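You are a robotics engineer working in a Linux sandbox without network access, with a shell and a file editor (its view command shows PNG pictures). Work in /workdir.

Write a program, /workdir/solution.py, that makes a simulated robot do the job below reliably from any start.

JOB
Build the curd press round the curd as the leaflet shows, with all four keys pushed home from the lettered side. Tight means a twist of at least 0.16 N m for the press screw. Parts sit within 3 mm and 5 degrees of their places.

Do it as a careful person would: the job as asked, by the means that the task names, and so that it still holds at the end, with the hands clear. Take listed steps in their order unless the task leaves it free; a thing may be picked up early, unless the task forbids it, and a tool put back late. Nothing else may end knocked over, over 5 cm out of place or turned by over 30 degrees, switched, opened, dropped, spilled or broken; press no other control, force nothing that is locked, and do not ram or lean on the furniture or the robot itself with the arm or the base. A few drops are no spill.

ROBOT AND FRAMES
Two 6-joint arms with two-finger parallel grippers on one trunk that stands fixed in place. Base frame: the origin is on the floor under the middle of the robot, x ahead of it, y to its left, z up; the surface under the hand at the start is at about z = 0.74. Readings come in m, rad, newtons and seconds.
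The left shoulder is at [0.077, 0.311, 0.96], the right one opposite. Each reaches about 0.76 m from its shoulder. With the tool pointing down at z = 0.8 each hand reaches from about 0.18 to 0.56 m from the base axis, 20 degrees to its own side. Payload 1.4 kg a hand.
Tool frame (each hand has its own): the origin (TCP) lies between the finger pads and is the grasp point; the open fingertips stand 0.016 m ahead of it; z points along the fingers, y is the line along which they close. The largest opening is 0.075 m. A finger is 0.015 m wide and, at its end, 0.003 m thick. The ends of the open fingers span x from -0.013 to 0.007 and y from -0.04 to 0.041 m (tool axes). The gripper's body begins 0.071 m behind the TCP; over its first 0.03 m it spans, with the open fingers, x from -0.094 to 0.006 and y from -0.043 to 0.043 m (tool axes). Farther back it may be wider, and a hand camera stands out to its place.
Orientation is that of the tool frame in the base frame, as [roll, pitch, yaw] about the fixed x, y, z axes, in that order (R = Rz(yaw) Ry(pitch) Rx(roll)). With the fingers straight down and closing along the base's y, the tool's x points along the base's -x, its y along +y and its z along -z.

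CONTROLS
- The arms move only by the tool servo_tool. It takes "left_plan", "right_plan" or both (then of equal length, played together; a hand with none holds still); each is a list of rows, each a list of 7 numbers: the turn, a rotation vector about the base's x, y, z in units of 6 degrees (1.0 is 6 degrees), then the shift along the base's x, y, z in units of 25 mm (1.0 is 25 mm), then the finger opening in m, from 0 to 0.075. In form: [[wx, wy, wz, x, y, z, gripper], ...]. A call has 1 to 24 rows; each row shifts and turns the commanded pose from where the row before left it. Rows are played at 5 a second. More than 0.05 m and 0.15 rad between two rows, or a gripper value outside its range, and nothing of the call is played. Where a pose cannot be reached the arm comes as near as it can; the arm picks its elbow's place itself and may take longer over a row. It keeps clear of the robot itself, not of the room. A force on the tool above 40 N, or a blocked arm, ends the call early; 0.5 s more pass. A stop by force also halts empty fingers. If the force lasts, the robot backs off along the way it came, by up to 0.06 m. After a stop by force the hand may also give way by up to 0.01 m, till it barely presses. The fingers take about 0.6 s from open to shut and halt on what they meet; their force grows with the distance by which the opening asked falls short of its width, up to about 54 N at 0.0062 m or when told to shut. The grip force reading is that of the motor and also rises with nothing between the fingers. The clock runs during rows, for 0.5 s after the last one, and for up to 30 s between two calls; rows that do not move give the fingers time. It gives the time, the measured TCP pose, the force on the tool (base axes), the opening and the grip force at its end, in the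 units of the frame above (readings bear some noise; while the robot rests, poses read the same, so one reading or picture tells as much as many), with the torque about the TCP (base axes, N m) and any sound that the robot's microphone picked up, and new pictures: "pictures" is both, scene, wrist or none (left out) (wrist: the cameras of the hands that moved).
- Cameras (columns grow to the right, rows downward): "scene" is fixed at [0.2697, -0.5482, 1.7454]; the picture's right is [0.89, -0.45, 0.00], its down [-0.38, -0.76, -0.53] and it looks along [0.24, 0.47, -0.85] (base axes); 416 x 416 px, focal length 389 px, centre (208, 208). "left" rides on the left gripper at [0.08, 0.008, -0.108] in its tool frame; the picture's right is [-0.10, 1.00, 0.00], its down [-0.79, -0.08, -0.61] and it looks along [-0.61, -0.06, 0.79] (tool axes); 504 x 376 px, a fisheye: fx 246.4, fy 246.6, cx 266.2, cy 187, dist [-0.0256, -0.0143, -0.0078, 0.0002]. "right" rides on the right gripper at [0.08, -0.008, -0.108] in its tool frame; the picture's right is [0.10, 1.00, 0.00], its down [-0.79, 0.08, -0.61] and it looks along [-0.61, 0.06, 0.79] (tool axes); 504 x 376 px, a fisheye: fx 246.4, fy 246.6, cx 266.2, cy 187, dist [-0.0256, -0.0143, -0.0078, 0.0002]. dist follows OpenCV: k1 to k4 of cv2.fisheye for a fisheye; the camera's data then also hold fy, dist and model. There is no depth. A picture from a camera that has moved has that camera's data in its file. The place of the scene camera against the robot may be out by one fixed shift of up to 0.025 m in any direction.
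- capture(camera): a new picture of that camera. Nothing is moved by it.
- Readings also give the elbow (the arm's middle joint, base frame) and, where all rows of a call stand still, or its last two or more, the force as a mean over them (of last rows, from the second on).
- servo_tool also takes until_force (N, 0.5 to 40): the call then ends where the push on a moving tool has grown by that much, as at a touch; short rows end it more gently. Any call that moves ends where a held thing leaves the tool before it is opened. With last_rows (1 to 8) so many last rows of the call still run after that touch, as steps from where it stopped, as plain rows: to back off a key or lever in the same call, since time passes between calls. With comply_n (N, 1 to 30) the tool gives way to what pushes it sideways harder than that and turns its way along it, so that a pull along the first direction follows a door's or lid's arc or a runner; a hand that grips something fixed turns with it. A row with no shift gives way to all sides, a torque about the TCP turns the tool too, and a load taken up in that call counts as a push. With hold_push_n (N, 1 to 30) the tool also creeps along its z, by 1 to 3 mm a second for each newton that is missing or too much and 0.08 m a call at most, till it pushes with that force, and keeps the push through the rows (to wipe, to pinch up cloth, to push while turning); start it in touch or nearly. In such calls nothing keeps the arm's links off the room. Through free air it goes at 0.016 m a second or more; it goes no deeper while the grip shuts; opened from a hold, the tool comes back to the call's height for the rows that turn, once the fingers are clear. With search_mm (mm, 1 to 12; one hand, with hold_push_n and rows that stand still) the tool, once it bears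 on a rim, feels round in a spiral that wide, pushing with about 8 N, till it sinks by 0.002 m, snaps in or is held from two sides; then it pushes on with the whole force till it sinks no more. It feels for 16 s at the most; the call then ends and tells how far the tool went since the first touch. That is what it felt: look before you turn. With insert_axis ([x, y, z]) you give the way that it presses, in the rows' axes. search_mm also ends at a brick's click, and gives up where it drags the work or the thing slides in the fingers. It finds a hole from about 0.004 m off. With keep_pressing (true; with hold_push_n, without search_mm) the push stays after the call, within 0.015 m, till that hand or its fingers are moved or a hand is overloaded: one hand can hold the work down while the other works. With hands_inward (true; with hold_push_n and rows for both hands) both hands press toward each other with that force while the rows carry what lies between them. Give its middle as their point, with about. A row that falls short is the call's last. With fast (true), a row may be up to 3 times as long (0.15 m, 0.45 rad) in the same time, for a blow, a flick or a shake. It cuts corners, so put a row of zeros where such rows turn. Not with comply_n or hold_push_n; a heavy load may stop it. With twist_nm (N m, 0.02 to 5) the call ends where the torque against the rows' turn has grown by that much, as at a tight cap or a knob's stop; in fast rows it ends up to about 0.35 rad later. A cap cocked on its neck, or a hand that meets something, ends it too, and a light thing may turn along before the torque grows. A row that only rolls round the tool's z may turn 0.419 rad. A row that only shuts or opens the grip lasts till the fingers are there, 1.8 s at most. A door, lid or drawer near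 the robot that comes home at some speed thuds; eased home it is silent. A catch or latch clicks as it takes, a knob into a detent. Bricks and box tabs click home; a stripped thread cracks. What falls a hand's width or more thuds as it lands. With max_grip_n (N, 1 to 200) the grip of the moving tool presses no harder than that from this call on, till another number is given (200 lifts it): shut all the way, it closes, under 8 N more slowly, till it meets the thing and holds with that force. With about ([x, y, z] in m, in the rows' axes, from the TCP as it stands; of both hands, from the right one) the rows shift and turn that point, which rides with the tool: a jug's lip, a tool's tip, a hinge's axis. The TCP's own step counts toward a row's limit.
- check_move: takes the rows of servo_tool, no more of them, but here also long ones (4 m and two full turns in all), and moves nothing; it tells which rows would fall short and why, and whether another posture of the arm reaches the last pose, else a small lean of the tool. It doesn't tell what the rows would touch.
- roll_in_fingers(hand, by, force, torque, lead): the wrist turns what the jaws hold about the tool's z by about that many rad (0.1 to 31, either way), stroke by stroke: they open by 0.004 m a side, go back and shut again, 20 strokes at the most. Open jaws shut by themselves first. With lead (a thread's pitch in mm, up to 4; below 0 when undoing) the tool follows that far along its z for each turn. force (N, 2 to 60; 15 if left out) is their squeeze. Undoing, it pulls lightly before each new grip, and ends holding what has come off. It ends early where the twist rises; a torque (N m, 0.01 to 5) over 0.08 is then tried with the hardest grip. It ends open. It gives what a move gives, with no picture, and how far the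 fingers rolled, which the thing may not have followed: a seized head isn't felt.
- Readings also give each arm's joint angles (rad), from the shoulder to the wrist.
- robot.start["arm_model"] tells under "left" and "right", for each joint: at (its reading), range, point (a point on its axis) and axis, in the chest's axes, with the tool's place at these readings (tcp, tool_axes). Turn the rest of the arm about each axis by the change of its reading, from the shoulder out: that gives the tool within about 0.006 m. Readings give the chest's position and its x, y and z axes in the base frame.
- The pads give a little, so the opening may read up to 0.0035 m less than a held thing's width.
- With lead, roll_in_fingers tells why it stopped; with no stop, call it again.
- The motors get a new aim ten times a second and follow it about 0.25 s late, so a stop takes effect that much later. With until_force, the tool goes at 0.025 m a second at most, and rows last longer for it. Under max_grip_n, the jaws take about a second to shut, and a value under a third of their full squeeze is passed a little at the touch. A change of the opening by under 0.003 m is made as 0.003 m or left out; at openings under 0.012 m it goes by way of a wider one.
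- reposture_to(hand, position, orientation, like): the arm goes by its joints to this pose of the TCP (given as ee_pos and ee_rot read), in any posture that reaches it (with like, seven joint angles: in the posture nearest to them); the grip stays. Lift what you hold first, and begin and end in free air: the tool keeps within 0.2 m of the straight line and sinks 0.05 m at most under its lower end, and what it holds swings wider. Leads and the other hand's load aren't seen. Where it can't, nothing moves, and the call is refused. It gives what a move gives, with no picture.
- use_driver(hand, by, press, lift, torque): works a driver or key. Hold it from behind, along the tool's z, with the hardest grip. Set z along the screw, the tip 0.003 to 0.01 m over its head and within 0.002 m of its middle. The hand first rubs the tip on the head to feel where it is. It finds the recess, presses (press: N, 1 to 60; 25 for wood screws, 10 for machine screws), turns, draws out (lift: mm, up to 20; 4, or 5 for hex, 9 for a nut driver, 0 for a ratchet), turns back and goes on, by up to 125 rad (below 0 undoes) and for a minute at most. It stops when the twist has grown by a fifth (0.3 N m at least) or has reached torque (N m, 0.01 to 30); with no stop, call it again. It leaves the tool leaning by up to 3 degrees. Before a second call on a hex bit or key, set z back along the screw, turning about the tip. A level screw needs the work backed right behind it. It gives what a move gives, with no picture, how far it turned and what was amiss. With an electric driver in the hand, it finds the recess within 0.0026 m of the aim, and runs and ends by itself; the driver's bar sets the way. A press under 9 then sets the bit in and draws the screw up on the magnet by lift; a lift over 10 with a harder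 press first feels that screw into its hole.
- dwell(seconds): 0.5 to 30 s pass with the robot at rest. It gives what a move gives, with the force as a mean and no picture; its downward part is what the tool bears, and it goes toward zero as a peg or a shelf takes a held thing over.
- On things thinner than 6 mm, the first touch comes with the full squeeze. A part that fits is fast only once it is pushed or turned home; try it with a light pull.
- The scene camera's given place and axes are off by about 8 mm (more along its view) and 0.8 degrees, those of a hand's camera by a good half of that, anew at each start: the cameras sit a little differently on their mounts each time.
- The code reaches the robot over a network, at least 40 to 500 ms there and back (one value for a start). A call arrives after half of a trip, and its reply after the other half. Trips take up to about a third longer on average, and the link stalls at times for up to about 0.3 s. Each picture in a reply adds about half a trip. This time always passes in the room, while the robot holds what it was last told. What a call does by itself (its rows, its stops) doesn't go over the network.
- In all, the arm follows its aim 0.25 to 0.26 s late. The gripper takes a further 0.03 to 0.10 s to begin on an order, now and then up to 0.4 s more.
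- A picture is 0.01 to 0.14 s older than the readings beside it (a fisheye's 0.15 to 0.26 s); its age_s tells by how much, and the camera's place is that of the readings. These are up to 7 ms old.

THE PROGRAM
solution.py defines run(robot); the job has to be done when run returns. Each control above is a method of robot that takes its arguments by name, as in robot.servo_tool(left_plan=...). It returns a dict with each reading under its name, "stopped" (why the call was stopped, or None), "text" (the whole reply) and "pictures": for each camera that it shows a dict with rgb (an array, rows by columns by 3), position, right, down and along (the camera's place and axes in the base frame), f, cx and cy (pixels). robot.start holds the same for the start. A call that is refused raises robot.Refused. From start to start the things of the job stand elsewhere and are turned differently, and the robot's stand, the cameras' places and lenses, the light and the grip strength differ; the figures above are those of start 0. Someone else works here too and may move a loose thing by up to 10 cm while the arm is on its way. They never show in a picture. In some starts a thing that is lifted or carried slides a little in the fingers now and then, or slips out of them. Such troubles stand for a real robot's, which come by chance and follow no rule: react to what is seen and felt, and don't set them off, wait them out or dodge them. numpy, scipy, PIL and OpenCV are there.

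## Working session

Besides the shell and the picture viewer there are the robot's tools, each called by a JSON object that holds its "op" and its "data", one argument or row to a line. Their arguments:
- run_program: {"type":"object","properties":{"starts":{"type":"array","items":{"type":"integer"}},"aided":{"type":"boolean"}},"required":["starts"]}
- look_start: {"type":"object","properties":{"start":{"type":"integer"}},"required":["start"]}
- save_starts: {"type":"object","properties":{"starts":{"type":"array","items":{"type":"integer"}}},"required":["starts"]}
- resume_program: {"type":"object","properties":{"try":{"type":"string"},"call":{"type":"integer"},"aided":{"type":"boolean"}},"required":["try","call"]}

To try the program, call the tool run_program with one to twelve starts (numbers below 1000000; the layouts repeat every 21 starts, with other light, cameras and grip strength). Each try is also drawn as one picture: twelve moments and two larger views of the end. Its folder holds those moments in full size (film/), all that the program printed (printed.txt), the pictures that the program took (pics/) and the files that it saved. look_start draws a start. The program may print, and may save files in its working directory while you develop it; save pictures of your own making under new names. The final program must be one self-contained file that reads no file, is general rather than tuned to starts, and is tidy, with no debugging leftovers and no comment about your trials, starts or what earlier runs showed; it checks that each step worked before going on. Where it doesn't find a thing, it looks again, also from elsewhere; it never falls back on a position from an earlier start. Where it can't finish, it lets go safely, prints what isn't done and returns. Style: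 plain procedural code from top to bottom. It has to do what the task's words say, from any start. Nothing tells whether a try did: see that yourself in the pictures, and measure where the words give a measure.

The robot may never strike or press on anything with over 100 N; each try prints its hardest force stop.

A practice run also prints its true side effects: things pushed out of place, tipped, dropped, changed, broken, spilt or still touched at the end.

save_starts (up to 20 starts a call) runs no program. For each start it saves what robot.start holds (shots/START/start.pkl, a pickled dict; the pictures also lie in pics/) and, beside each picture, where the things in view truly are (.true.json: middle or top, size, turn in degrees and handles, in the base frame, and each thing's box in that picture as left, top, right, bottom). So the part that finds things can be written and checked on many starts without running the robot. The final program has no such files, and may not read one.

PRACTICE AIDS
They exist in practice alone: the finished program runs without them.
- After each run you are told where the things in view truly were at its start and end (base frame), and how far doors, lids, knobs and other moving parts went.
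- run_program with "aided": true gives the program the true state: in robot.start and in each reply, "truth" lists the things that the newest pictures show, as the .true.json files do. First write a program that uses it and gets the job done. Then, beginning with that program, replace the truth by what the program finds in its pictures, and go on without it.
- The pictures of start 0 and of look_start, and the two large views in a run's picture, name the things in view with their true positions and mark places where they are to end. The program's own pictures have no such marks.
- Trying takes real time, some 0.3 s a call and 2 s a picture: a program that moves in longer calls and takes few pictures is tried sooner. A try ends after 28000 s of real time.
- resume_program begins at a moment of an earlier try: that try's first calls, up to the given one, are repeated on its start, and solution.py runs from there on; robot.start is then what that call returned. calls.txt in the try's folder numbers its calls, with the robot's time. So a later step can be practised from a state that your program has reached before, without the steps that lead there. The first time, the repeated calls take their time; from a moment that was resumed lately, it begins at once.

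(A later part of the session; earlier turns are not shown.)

```bash
cd /workdir && awk '$1>=797 && $1<=875' runs/026_start7/log.txt | grep -E "roll|STOP|look l|PRINT|====" | sed 's/base.*| screw/screw/' | cut -c1-130 | awk 'NR<4 || /STOP|look|PRINT|===/ || $12>3'; for r in 0 1 5 7 23 29 30 39 40; do echo -n "$r: "; awk '/===== 18/{f=1} f' runs/026_start$r/log.txt | grep -E " roll " | awk '$5>$4' | tail -7 | sed -E 's/.*roll ([-0-9]+) ([-0-9]+) ([-0-9.]+) w ([0-9.]+) g ([0-9.]+) ft \[[^,]*, [^,]*, ([^]]*)\].*/\3:\6(\5)/' | tr '\n' ' '; echo; done
```

```text
 797 1633.0 look l screw 0.57/169/0 d0.1,0.1 T?
 800 1644.4 roll 0 198 197.7 w 16.8 g 3.2 ft [-0.03, -0.03, 0.03] [1.2, 1.1, 0.1] h 2.9
 801 1645.8 roll 198 180 179.8 w 16.8 g 4.0 ft [0.04, -0.05, -0.09] [-4.7, -3.4, -1.2] h 1.9
 806 1654.3 look l screw 0.59/166/0 d0.1,0.1 T?
 808 1661.2 roll 0 15 15.0 w 17.8 g 0.1 ft [0.0, -0.05, 0.0] [-2.6, -2.0, -0.1] h 2.1
 809 1662.4 roll 15 30 29.6 w 18.2 g 1.3 ft [-0.08, -0.02, 0.1] [5.3, 5.1, 2.4] h 2.1
 810 1663.8 roll 30 45 44.3 w 18.2 g 1.5 ft [-0.11, 0.04, 0.08] [2.7, 2.5, 1.6] h 2.1
 811 1665.0 roll 44 59 58.8 w 18.2 g 1.1 ft [-0.16, 0.06, 0.06] [6.5, 5.8, 3.7] h 2.1
 812 1666.2 roll 59 74 73.4 w 18.2 g 0.7 ft [-0.02, -0.04, 0.03] [-5.1, -4.0, -2.0] h 2.1
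 813 1667.4 roll 73 88 88.2 w 18.2 g 1.4 ft [-0.16, 0.02, 0.06] [8.6, 8.3, 4.5] h 2.1
 814 1668.7 roll 88 103 102.9 w 18.2 g 1.0 ft [0.05, -0.08, 0.06] [-3.9, -2.4, -2.1] h 2.1
 815 1669.9 roll 103 118 117.7 w 18.2 g 2.0 ft [-0.09, 0.02, 0.04] [3.8, 2.4, 1.5] h 2.1
 816 1671.2 roll 118 133 132.3 w 18.2 g 2.2 ft [-0.03, 0.05, 0.07] [3.2, 1.6, 1.2] h 2.1
 817 1672.4 roll 132 147 146.7 w 18.2 g 2.1 ft [-0.07, 0.04, 0.04] [2.4, 2.5, 1.2] h 2.1
 818 1673.7 roll 147 162 161.3 w 18.2 g 1.8 ft [-0.05, 0.16, 0.13] [11.0, 7.1, 3.5] h 2.1
 819 1674.9 roll 161 176 175.8 w 18.2 g 1.8 ft [0.12, -0.08, 0.12] [-7.3, -5.2, -4.3] h 2.1
 820 1676.3 roll 176 191 190.3 w 18.2 g 1.3 ft [0.04, -0.08, 0.1] [-6.2, -5.4, -2.9] h 2.1
 821 1677.3 roll 190 198 197.8 w 18.2 g 0.9 ft [-0.06, -0.02, 0.05] [3.0, 1.3, 1.2] h 2.1
 822 1678.7 roll 198 180 180.4 w 18.2 g 1.4 ft [-0.04, 0.06, -0.05] [-0.5, -0.4, 1.0] h 1.1
 827 1687.3 look l screw 0.62/156/0 d0.1,0.1 T?
 829 1693.8 roll 0 15 14.7 w 16.5 g 5.9 ft [0.01, -0.09, 0.03] [-2.4, -1.2, -1.3] h 1.5
 830 1695.0 roll 15 30 29.5 w 16.5 g 5.9 ft [-0.1, 0.09, 0.1] [0.5, 1.1, 1.0] h 1.5
 831 1696.3 roll 29 44 44.2 w 16.5 g 4.5 ft [-0.06, -0.01, 0.07] [-2.6, -2.3, -0.2] h 1.5
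 832 1698.0 roll 44 59 59.3 w 19.1 g 0.0 ft [-0.01, -0.01, 0.05] [-1.8, -1.1, -0.7] h 1.5
 833 1699.8 roll 59 74 74.2 w 16.5 g 0.5 ft [0.03, -0.03, 0.04] [-2.7, -2.2, -0.6] h 1.5
 834 1701.0 roll 74 89 89.0 w 16.5 g 1.6 ft [-0.01, 0.06, 0.04] [-0.1, -0.1, 0.6] h 1.5
 835 1702.2 roll 89 104 103.5 w 16.5 g 1.6 ft [-0.01, -0.06, 0.06] [-2.5, -1.7, -0.6] h 1.5
 836 1703.5 roll 103 118 118.0 w 16.8 g 2.1 ft [-0.05, 0.01, 0.08] [1.1, 1.5, 0.0] h 1.5
 837 1704.7 roll 118 133 132.6 w 16.8 g 2.7 ft [0.01, -0.02, 0.08] [-1.7, -1.3, -0.7] h 1.5
 838 1706.0 roll 133 148 147.5 w 16.8 g 1.9 ft [-0.07, 0.01, 0.03] [3.2, 2.2, 0.3] h 1.5
 839 1707.2 roll 148 163 162.1 w 16.8 g 2.7 ft [-0.06, 0.04, 0.05] [3.3, 2.3, 1.0] h 1.5
 840 1708.4 roll 162 177 176.6 w 17.2 g 3.6 ft [-0.06, 0.02, 0.02] [3.3, 2.0, 0.4] h 1.5
 841 1709.7 roll 177 192 190.6 w 17.5 g 6.3 ft [-0.11, 0.0, 0.19] [1.5, 1.8, 0.2] h 1.5
 842 1710.9 roll 191 196 194.4 w 17.8 g 7.4 ft [-0.16, 0.0, 0.19] [3.6, 2.0, 1.3] h 1.5
 843 1711.9 roll 194 199 198.0 w 18.2 g 9.6 ft [-0.19, -0.02, 0.22] [1.8, 1.6, 0.5] h 1.5
 844 1713.5 roll 198 203 202.8 w 17.8 g 0.5 ft [0.08, -0.03, -0.07] [-8.4, -6.3, -3.4] h 1.5
 845 1715.3 roll 203 185 186.9 w 19.8 g 11.5 ft [0.04, 0.09, -0.28] [-4.1, -3.2, -0.2] h 0.5
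 850 1723.8 look l screw 0.65/171/1 d0.1,0.1 T?
 853 1732.3 roll 20 35 34.3 w 19.1 g 7.2 ft [-0.12, 0.06, 0.14] [-2.3, -2.1, -1.3] h 0.8
 854 1733.5 STOPPED stopped in row 3 (right hand): the torque grew by the amount asked; the commanded pose is now the measured one
 854 1733.5 roll 34 49 39.2 w 19.8 g 26.0 ft [-0.18, 0.18, 0.41] [5.3, 3.2, 3.0] h 0.8
 855 1735.1 roll 39 44 44.6 w 22.8 g 32.5 ft [-0.11, -0.04, 0.56] [6.4, 7.2, 3.4] h 0.8
 856 1736.1 STOPPED stopped in row 2 (right hand): the torque grew by the amount asked; the commanded pose is now the measured one
 856 1736.1 roll 45 50 41.7 w 21.5 g 18.5 ft [-0.13, 0.4, 0.49] [11.3, 9.4, 5.4] h 0.8
 857 1737.5 roll 42 24 28.0 w 21.5 g 0.0 ft [-0.01, 0.02, -0.02] [1.5, 1.9, 0.1] h 0.8
 859 1740.5 ===== recheck short key
 861 1742.9 ===== 18 short key
 865 1754.5 look l base 0.84/672/1 d0.1,0.0 | short  0.53/75/2 d0.2,0.1 T [ 99.7 -13.7 126.6] est [101.2 -14.4 126.2] tilt 92 yaw 
 871 1765.8 look l base 0.85/668/3 d0.8,0.1 | short  0.53/62/3 d1.4,0.4 T [ 99.6  -9.9 126.6] est [100.7 -10.5 125.6] tilt 92 yaw 
 871 1765.8 ===== recheck short key
 873 1773.6 ===== 18 short key
0: 57.0:0.18(8.1) 70.1:0.3(11.9) 73.0:0.36(13.0) 75.7:0.37(12.9) 78.1:0.33(12.9) 78.9:0.71(45.9) 78.7:0.86(45.1) 
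1: 130.5:0.04(1.1) 144.3:0.15(4.6) 157.5:0.26(15.3) 160.7:0.08(8.4) 165.4:0.26(17.6) 169.7:0.59(35.6) 171.3:0.89(32.3) 
5: 14.6:-0.02(0.2) 28.3:0.21(6.9) 31.6:0.22(8.7) 34.4:0.28(9.6) 36.5:0.44(16.3) 37.5:0.62(17.9) 37.8:0.66(19.0) 
7: 194.4:0.19(7.4) 198.0:0.22(9.6) 202.8:-0.07(0.5) 34.3:0.14(7.2) 39.2:0.41(26.0) 44.6:0.56(32.5) 41.7:0.49(18.5) 
23: 157.6:0.27(9.3) 160.0:0.29(9.6) 162.6:0.34(10.5) 165.3:0.26(10.8) 167.8:0.4(11.2) 169.5:0.48(16.9) 170.5:0.52(17.5) 
29: 57.1:0.1(5.0) 70.6:0.18(8.8) 83.3:0.28(12.0) 86.0:0.33(12.5) 88.7:0.34(12.7) 89.6:0.67(46.1) 89.5:0.8(45.3) 
30: 168.0:0.27(10.4) 170.5:0.31(10.6) 172.8:0.32(11.6) 175.2:0.31(11.5) 177.0:0.41(18.5) 178.0:0.54(19.2) 178.8:0.59(27.9) 
39: 66.8:0.12(3.2) 80.3:0.18(5.9) 93.2:0.23(10.1) 95.8:0.35(10.7) 98.0:0.42(12.3) 99.4:0.51(15.4) 100.4:0.61(17.3) 
40: 146.4:0.17(6.6) 160.2:0.11(2.2) 168.4:0.37(24.0) 173.3:0.41(24.8) 171.8:0.41(20.9) 176.4:0.75(27.1) 178.1:1.03(29.9) 
```

```bash
cd /workdir; grep -c . tmp/f1.txt tmp/f2.txt; grep FAIL tmp/f1.txt tmp/f2.txt; tail -5 tmp/f1.txt tmp/f2.txt; pgrep -af fake.py; wc -l src/*
```

```text
tmp/f1.txt:5
tmp/f2.txt:5
   184 src/a_geom.py
   116 src/b_shapes.py
    69 src/c_parts.py
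   230 src/d_vision.py
    25 src/e_hand.py
   220 src/f_state.py
   302 src/g_find.py
   144 src/h_room.py
   273 src/i_grasp.py
   295 src/j_move.py
   456 src/k_skills.py
   112 src/l_screw.py
   171 src/m_job.py
  2597 totaltail: option used in invalid context -- 5
```

```bash
cd /workdir; cat src/k_skills.py
```

```text
# ---------------------------------------------------------------- taking and putting

TRIES = 12
ENTRIES = 5
GRIP_FORCES = {"curd": 3.5}
LIGHT_GRIP = 8
FULL_GRIP = 200
SQUASHES = {"curd": 10 * MM}


def way_out(arm, T, width, thing):
    marks = rate_visit(arm, T[None], np.array([width]), obstacles(thing), np.zeros(1))[:, 0]
    return ways_out(T)[marks.argmax()]


def withdraw(arm, thing, grasp, T, why):
    """Give up taking a thing, and go back to T; the thing has to be searched for."""
    thing.lost = True
    thing.misses.append(pose_of(thing) @ grasp.tool[0])
    glide(arm, T)
    raise Trouble(why)


def take(arm, thing, grasp):
    """Close the hand on a thing, looking at it twice on the way; only lightly if it is askew in a rack, where it cannot right itself."""
    tool, width, span = grasp.tool[0], grasp.width[0], grasp.span[0]
    planned = pose_of(thing) @ tool
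    way = way_out(arm, planned, span, thing)
    make_way(arm, reachable(arm, planned)[None])
    start = shifted(planned, 45 * MM * way)
    travel(arm, start, opening_for(span))
    trusted, thing.confirmed = thing.confirmed or thing.parent in (job.base, *job.built), False
    if thing.seat is None:
        loosen(thing, spread([0.3, 0.3, 1], [1, 1, 0.3]))
    for back in (18 * MM, 0):
        if not look(arm, thing) and not trusted:
            withdraw(arm, thing, grasp, start, f"the {thing.name} is not where it was")
        if norm(gap(planned, pose_of(thing) @ tool) * [0.05, 0.05, 0.05, 1, 1, 1]) > 12 * MM:
            raise Trouble(f"the {thing.name} lies otherwise than was thought")
        if back:
            glide(arm, shifted(pose_of(thing) @ tool, back * way))
    if land(arm, pose_of(thing) @ tool) > 4 * MM:
        withdraw(arm, thing, grasp, start, f"the fingers do not get round the {thing.name}")
    askew = (span - width) * (thing.parent in job.trays)
    set_fingers(arm, 0, max_grip_n=LIGHT_GRIP if askew else GRIP_FORCES.get(thing.name, FULL_GRIP))
    if not -SQUASHES.get(thing.name, 4.5 * MM) < arm.width - width < askew + 2.5 * MM:
        set_fingers(arm, opening_for(span))
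        withdraw(arm, thing, grasp, start, f"the fingers missed the {thing.name}")
    error = gap(np.eye(4), inv(pose_of(arm)) @ pose_of(thing) @ tool)
    attach(thing, arm, nudged(np.eye(4), error * [0, 1, 0, 1, 0, 1]) @ inv(grasp.gripped[0]), np.zeros((6, 6)))
    loosen(thing, slide_of(thing, [0.7, 2, 0.7], [1.5, 0.4, 1.5]))
    if thing.name == "follower":
        loosen(thing, spread([0, 0, 3], 0, thing.local))
    arm.held, arm.grip_width = thing, width


def lift(arm):
    """Draw the held thing out of its seat or up from where it lies, and grip it firmly unless it is soft."""
    thing = arm.held
    seat, thing.seat = thing.seat, None
    out = -seat_way(seat) * max(seat.depth - misfit(thing, seat)[0] + 10 * MM, 25 * MM) if seat else 25 * MM * Z
    if seat and seat.on:
        bear(arm, seat.foot, (pose_of(thing), 0, 3))
    land(arm, shifted(pose_of(arm), out))
    if thing.name not in GRIP_FORCES:
        set_fingers(arm, 0, max_grip_n=FULL_GRIP)
    inspect(arm, thing, None)


def look_with_both(arm, *things):
    return look(arm, job.base, *job.built, *things) + look(other_arm(arm), job.base, *job.built, *things)


def inspect(arm, thing, seat):
    """Look at a part, and with both cameras if it has to fit a seat on another; whether it showed.

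    In the fingers, the curd is narrower than it is by itself, and is apt to slide down.
    """
    if arm.held is thing:
        loosen(thing, slide_of(thing, [0.03, 0.4, 0.03], [0.3, 0.02, 10 if thing.name == "curd" else 0.3]))
        thing.form = curd_shape(arm.width / MM - 1) if thing.name == "curd" else thing.form
    if seat is None or seat.on is None:
        return bool(look(arm, thing))
    seen = look_with_both(arm, thing)
    if job.base not in seen:
        lose(job.base, "the base is not where it was")
    return thing in seen


def station_watcher(arm, seat, anew=False):
    """Bring the other hand's camera to where it sees the held part go in, from a different side, and if anew from another than so far."""
    thing, watcher = arm.held, other_arm(arm)
    inward = (thing.form.points - seat.foot) @ (seat.local[:3, :3].T @ seat.way)
    span = (10 if seat.way[2] else 25) * MM
    off = np.abs(inward - min(0, misfit(thing, seat)[0] - seat.depth) + span)
    rim = thing.form.points[off <= max(span, off.min()) + 1 * MM]
    points = carry(pose_of(thing), thinned(rim, 24))
    own, last = (unit(pose_of(hand.camera)[:3, 3] - points.mean(0)) for hand in (arm, watcher))
    closing = pose_of(arm)[:3, 1]
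    home = seat_pose(seat) @ inv(thing.local)
    postures = [arm.q, posture(arm, home), posture(arm, shifted(home, 45 * MM * way_out(arm, home, arm.width, thing)))]
    screens = [part for q in postures if np.isfinite(q).all() for part in arm_solids(arm, q, opening_for(arm.width))]
    watch(watcher, points, lambda ways: (ways @ own) ** 2 + 2 * (1 - np.abs(ways @ closing)) + np.abs(ways[:, 2] - 0.55)
          + anew * np.maximum(ways @ last, 0) ** 8, screens)


def side_view(viewer, thing, seat):
    """The points of a part that stand out of its seat, and the cost of looking at them along its way in or from the side as so far."""
    way, inward = seat_way(seat), thing.form.points @ (seat.local[:3, :3].T @ seat.way)
    points = carry(seat_pose(seat), thinned(thing.form.points[inward < inward.min() + 20 * MM], 24))
    last = unit(pose_of(viewer.camera)[:3, 3] - points.mean(0))
    return points, lambda ways: 1.5 * (ways @ way) ** 2 + np.maximum(ways @ last, 0) ** 8


def examine(arm, thing, seat):
    """Look at a part in its seat anew with both hands; if it does not sit there, it has to be taken again."""
    for viewer, other in itertools.permutations((arm, other_arm(arm))):
        watch(viewer, *side_view(viewer, thing, seat), arm_solids(other, other.q, other.width))
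    look_with_both(arm, thing)
    if not sits(thing, seat):
        thing.seat = moved_seat(seat, np.zeros(3))
        raise Trouble(f"the {thing.name} has not stayed in its place")


def bear(arm, point, *stages):
    """Move the held part through stages, each a pose for it, a force that it exerts at a point and a number of rows."""
    point = carry(arm.held.local, point)
    postures, efforts = [arm.q], [arm.command - arm.slack * JOINT_STICKING - arm.q]
    for T, force, rows in stages:
        q = reachable(arm, T @ inv(arm.held.local))
        postures.extend(np.linspace(postures[-1], q, rows + 1)[1:])
        efforts.extend(np.linspace(efforts[-1], give(arm, q, force * np.ones(3), point) + burden(arm, q), rows + 1)[1:])
    drive(arm, np.array(postures), np.array(efforts))


def line_up(arm, seat, anew):
    """Hold the part just before the mouth of its seat; if anew, have it watched from elsewhere."""
    thing = arm.held
    if anew and seat.on is not None:
        station_watcher(arm, seat, anew)
    for _ in range(3):
        glide(arm, entry_pose(seat, -5 * MM, 1, 1) @ inv(thing.local))
        if seat.on is None:
            return
        inspect(arm, thing, seat)
        if norm(carry(pose_of(thing), seat.toe) - carry(entry_pose(seat, -5 * MM, 1, 1), seat.toe)) < 3.5 * MM:
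            return


def set_toe(arm, seat):
    """Set the part's toe into the mouth of its seat."""
    T = entry_pose(seat, min(seat.depth, 4 * MM), 1, 1)
    bear(arm, seat.toe, (T, 0, 5), (T, 0.8 * bool(seat.shoves) * seat_way(seat), 3))


def toe_offset(thing, seat):
    """Where a part's toe is, from its place in the seat, along the axes of what has the seat."""
    return (carry(pose_of(thing), seat.toe) - carry(seat_pose(seat), seat.toe)) @ pose_of(seat.on)[:3, :3]


def enter(arm, seat):
    """Shove the part's toe into the corner of its seat and right it there; whether it stayed in."""
    thing, way, aside = arm.held, seat_way(seat), np.abs(np.sign(seat.aside))
    set_toe(arm, seat)
    for shove in seat.shoves:
        slanted, aside = aside, aside * (shove == 0)
        force, deep = pose_of(seat.on)[:3, :3] @ shove, sunk(thing, seat, seat.toe)
        bear(arm, seat.toe, (entry_pose(seat, deep, aside, slanted), 2 * way + force, 7),
             (entry_pose(seat, min(seat.depth, deep + 4 * MM), aside, slanted), way + 0.45 * force, 4))
        deep = sunk(thing, seat, seat.toe)
        if deep < (2.5 if aside.any() else 0.8) * MM or toe_offset(thing, seat) @ unit(shove) > 7.5 * MM:
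            return False
        if not aside.any():
            deep, down = (min(seat.depth, deep), 0) if seat.drop else (deep, way)
            bear(arm, seat.foot, (entry_pose(seat, deep), 2.5 * down + 0.8 * force, 7), (entry_pose(seat, min(seat.depth, deep + 4 * MM)), 1.5 * down, 5))
    return True


def enter_grooves(arm, seat):
    """Get an end board's toe into one groove, and then swing its heel into the other; whether both stayed in.

    The side boards lean away at a touch, so the board is shoved only along them and is steered across them.
    """
    def stage(deep, across, slanted, swing, down, along, rows):
        T = entry_pose(moved_seat(seat, across * MM * Y), deep * MM, 0, np.array([*slanted, 0]))
        return pivot(carry(T, seat.toe), swing * np.sign(seat.aside[0]) * DEG * Z) @ T, along * shove - down * Z, rows

    board, shove = arm.held, pose_of(seat.on)[:3, :3] @ seat.shoves[0]
    set_toe(arm, seat)
    bear(arm, seat.toe, stage(sunk(board, seat, seat.toe) / MM, 0, (1, 1), 1.2, 1.6, 1, 7), stage(7, 0, (1, 1), 1.2, 1, 0.45, 4))
    if sunk(board, seat, seat.toe) < 1.5 * MM or toe_offset(board, seat) @ unit(seat.shoves[0]) > 7.5 * MM:
        return False
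    bear(arm, seat.toe, stage(6, 2, (1, 1), 1.2, 0.3, 0.15, 5))
    across = 2 + 0.6 * np.clip(2 - toe_offset(board, seat)[1] / MM, -2.5, 2.5)
    bear(arm, seat.foot, stage(6, across, (1, 0.25), 1.2, 0.5, 0.1, 6), stage(6, across, (1, 0.25), -0.6, 0.8, 0.45, 6))
    bear(arm, seat.foot, stage(7, across, (0, 0), 0, 1.2, 0.45, 6), stage(13, 0.5, (0, 0), 0, 0.3, 0, 4))
    if sunk(board, seat, seat.foot) < 5 * MM:
        return False
    bear(arm, seat.foot, *(stage(15, -0.5, (0, 0), swing, 0, 0, 4) for swing in (1.5, -1.5, 0)))
    return True


def push(arm, seat):
    """Push the held part along its seat till it is home, wriggling it where it sticks; how deep it has got."""
    thing, way, stalls = arm.held, seat_way(seat), 0
    deep = sunk(thing, seat, seat.foot)
    while deep < seat.depth - 2 * MM and stalls < (3 if deep > 3 * MM else 2):
        ahead = entry_pose(seat, min(seat.depth, deep + (12 if deep > 8 * MM else 7) * MM))
        turns = [pose_of(seat.on)[:3, :3] @ np.roll(seat.way, k) * s * 1.5 * DEG for k in range(3) for s in BOTH if stalls]
        wriggles = [(pivot(carry(ahead, seat.foot), vector) @ ahead, 1.5 * stalls * way, 3) for vector in turns]
        bear(arm, seat.foot, *wriggles, (ahead, 1.5 * stalls * way, 4))
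        deep, before = sunk(thing, seat, seat.foot), deep
        stalls = stalls + 1 if deep < before + 3 * MM else 0
    return deep


def rest_in(arm, seat, deep):
    """Press the held part lightly down and let the seat take its weight, unless it is to drop in."""
    weight, down = np.outer([-WEIGHTS[arm.held.name], seat.way[2]], Z) * (seat.drop == 0)
    bear(arm, seat.foot, (entry_pose(seat, min(seat.depth, deep + 2 * MM)), weight + 1.5 * down, 4),
         (entry_pose(seat, min(seat.depth, deep + 1 * MM)), weight + 0.7 * down, 2))


def is_in(thing, seat):
    """Whether a part is so far in its seat that it stays there when it is let go."""
    short, beside, angle = misfit(thing, seat)
    deep = min(seat.depth - short, 16 * MM)
    enough = short < 5 * MM if thing.form is END_BOARD else deep >= min(0.55 * seat.depth, 16 * MM)
    return enough and beside < 2.5 * MM + 0.3 * deep and angle < 8 * DEG


def agreement(thing, T):
    """How well the newest pictures of both hands show a part at T."""
    fits = []
    for arm in job.arms:
        arm.view.pose = pose_of(arm.camera)
        fits.append(fit(arm.view, thing.form, T, firmness(0.7, 0.5), in_the_way(thing, arm.view), (1.5, 1.0, 0.7)))
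    return sum(found.score * found.length for found in fits) / (sum(found.length for found in fits) + 20)


def find_handle(screw):
    """The screw turns freely in its thread, so its handle is sought all round if it is not as expected; whether it shows."""
    if agreement(screw, pose_of(screw)) < 0.5:
        turns = frame(R=rz(np.arange(0, 180, 10) * DEG))
        marks = np.array([agreement(screw, pose_of(screw) @ T) for T in turns])
        if marks.max() > max(0.42, marks[0] + 0.1):
            screw.local = screw.local @ turns[marks.argmax()]
            loosen(screw, spread([0.5, 0.5, 6], 1))
            for arm in job.arms:
                observe(arm.view, screw)
    return agreement(screw, pose_of(screw)) > 0.35


def sits(thing, seat):
    """Whether a part that was let go sits in its seat, as far as the pictures tell."""
    short, beside, angle = misfit(thing, seat)
    if seat.on is None:
        return thing is not job.base or (beside < 15 * MM and angle < 7 * DEG)
    if seat.rest or thing.form is SCREW:
        return (seat.rest > 0 or find_handle(thing)) and is_in(thing, seat)
    if seat.depth - sunk(thing, seat, seat.sole).min() > 1.9 * MM or beside > (2 if thing.name in SQUASHES else 2.7) * MM or angle > 3 * DEG:
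        margin = np.interp(abs(short) + beside, [5 * MM, 15 * MM], [-0.02, 0.08])
        if agreement(thing, seat_pose(seat)) < max(0.45, agreement(thing, pose_of(thing)) + margin):
            return False
    attach(thing, seat.on, seat.local, spread(1, 1.2 if thing.name in SQUASHES else 0.5))
    for arm in job.arms:
        observe(arm.view, thing)
    return True


def leave(arm, seat):
    """Count the held part as lying in its seat, or else on what is under it."""
    thing, arm.held = arm.held, None
    thing.form = thing.kind.form
    if seat is None or seat.on is None:
        lay(thing, pose_of(thing), 1.5, 1.5)
    else:
        fall = np.clip(misfit(thing, seat)[0], 0, seat.drop) * seat.way
        attach(thing, seat.on, shifted(inv(pose_of(seat.on)) @ pose_of(thing), fall), spread(1.2, 1 + np.abs(seat.way)))


def release(arm, seat):
    """Open the hand and draw it back."""
    way = way_out(arm, pose_of(arm), arm.grip_width, arm.held)
    leave(arm, seat)
    set_fingers(arm, opening_for(arm.grip_width))
    glide(arm, shifted(pose_of(arm), 45 * MM * way))


def abandon(arm):
    """Draw the hand back from a thing that has slipped out; it is lost unless it was in the mouth of its seat."""
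    thing, seat = arm.held, arm.held.seat
    if not (seat and seat.on and sunk(thing, seat, seat.toe) > 0 and misfit(thing, seat)[1] < 6 * MM):
        thing.seat, thing.lost = None, True
    release(arm, thing.seat)


def holds(arm, seat, attempt):
    """Whether the held part may be let go; the curd, which nothing guides, has to have come down near enough to its place."""
    thing = arm.held
    if seat.on is None:
        return thing is job.base or thing.name in SQUASHES or misfit(thing, seat)[0] < 6 * MM
    if thing.name in SQUASHES:
        return misfit(thing, seat)[1] < (1.3 + 0.6 * attempt) * MM
    shake(thing, seat)
    inspect(arm, thing, seat)
    return is_in(thing, seat)


def insert(arm, seat):
    """Work the held part into a seat; after a miss it is drawn back and aimed a little differently."""
    thing = arm.held
    for attempt in range(ENTRIES):
        across = np.roll(seat.way, 1) * np.cos(2.4 * attempt) + np.roll(seat.way, 2) * np.sin(2.4 * attempt)
        aimed = moved_seat(seat, across * max(0, attempt - 1) * 0.7 * MM)
        inside_already = attempt == 0 and engaged(thing, seat)
        if not inside_already:
            line_up(arm, aimed, attempt == 2)
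        if inside_already or (enter_grooves if thing.form is END_BOARD and seat.on else enter)(arm, aimed):
            rest_in(arm, aimed, push(arm, aimed))
            if holds(arm, seat, attempt):
                return
        out = max(0, sunk(thing, seat, seat.sole).max()) + 5 * MM
        bear(arm, seat.foot, (pose_of(thing), 0, 3), (shifted(pose_of(thing), -out * seat_way(seat)), 0, 4 + int(out / (5 * MM))))
        if seat.on is None:
            raise Trouble(f"something lies where the {thing.name} was to be put down")
        shake(thing, seat)
    thing.awkward = True
    lose(job.base, f"the {thing.name} did not go in")


def shake(thing, seat):
    """Allow for what pushing may have moved: the press, the part that has the seat, and a part in the fingers."""
    loosen(job.base, spread([0, 0, 0.1], [0.3, 0.3, 0]) if seat.way[2] else spread([0, 0, 0.5], [1, 1, 0]))
    if seat.on is not job.base:
        loosen(seat.on, spread(0.4, 0.4))
    if thing.parent in job.arms:
        loosen(thing, slide_of(thing, [0.3, 1.5, 0.3], [0.7, 0.1, 0.7]))


def put(arm, seat):
    """Bring the held part into a seat, let go of it and see that it sits there."""
    thing = arm.held
    if not engaged(thing, seat):
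        if thing.seat and engaged(thing, thing.seat):
            lift(arm)
        make_way(arm, reachable(arm, seat_pose(seat) @ inv(thing.local))[None])
        travel(arm, entry_pose(seat, -15 * MM, 1, 1) @ inv(thing.local))
    thing.seat = seat
    if seat.on is not None:
        station_watcher(arm, seat)
    inspect(arm, thing, seat)
    insert(arm, moved_seat(seat, -seat.drop * seat.way))
    release(arm, seat)
    if not inspect(arm, thing, seat) and seat.on is None:
        lose(thing, f"the {thing.name} is not where it was put")
    if not sits(thing, seat):
        examine(arm, thing, seat)


def poke(key):
    """Push a key that is part of the way in right home with shut fingertips, harder each time that it is seen to be short."""
    seat = moved_seat(key.seat, key.seat.way * key.seat.rest)
    arm, T = plan_poke(key, seat)
    hold = inv(T) @ seat_pose(seat)
    make_way(arm, reachable(arm, T)[None])
    travel(arm, shifted(T, -seat_way(seat) * (misfit(key, seat)[0] + 15 * MM)), 0)
    inspect(arm, key, seat)
    for force in (3, 4.5, 6):
        attach(key, arm, hold, np.zeros((6, 6)))
        arm.held, arm.grip_width = key, 0
        try:
            bear(arm, seat.foot, (entry_pose(seat, min(seat.depth, push(arm, seat))), force * seat_way(seat), 6))
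        finally:
            leave(arm, seat)
        felt = misfit(key, seat)[0]
        key.local = shifted(seat.local, -seat.way * max(0, felt))
        glide(arm, entry_pose(seat, seat.depth - felt - 15 * MM) @ inv(hold))
        shake(key, seat)
        if not inspect(arm, key, seat) and felt < -9 * MM:
            lose(key, f"the {key.name} is not in its hole")
        if misfit(key, seat)[0] < 1.2 * MM:
            break
    if not sits(key, seat):
        raise Trouble(f"the {key.name} has not gone home")


def advance(thing, seats):
    """Take a part one move on toward one of its seats; whether it is home."""
    for part in (job.base, thing):
        if part.lost:
            seek(part)
    if thing.seat in seats and thing.parent not in job.arms:
        if thing.seat.rest:
            poke(thing)
        else:
            examine(job.arms[1], thing, thing.seat)
        return True
    plan = plan_move(thing, seats)
    if plan.arm.held is None:
        take(plan.arm, thing, plan.grasp)
        if not engaged(thing, plan.seat):
            lift(plan.arm)
            plan = plan_move(thing, seats)
    thing.detours += plan.seat not in seats
    put(plan.arm, plan.seat)
    return plan.seat in seats and not plan.seat.rest


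def persist(failure, step, *arguments):
    """Repeat a step till it tells that it is done."""
    job.berth = BERTH
    for _ in range(TRIES):
        try:
            arm, job.in_the_way = job.in_the_way, None
            if arm is not None:
                park(arm)
            if step(*arguments):
                return
        except (Trouble, np.linalg.LinAlgError) as trouble:
            print(f"Trying again: {trouble}")
    raise Trouble(failure)


def install(thing, seats):
    """Get a part into one of its seats, whatever it takes: searching, taking it anew, trying again."""
    persist(f"the {thing.name} could not be put in its place", advance, thing, seats)
    thing.seats = seats
    if thing is not job.base:
        job.built.append(thing)


def seen_home(key):
    """Whether a look with the right hand, from one of up to three sides, shows that a key is home."""
    arm, seat = job.arms[1], moved_seat(key.seat, key.seat.way * key.seat.rest)
    for _ in range(3):
        _, T = best_view(arm, *side_view(arm, key, seat))
        try:
            travel(arm, pose_of(arm) if T is None else T, WIDE)
        except Trouble:
            continue
        if key in look(arm, job.base, *job.built, key):
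            return misfit(key, seat)[0] < 1.2 * MM
    return False


def recheck(key):
    """See that a key has stayed home; else push it home again, or fetch it back."""
    job.built.remove(key)
    loosen(key, spread(0.3, [0.2, 5, 0.2], key.local))
    if seen_home(key):
        job.built.append(key)
    else:
        install(key, key.seats)
```

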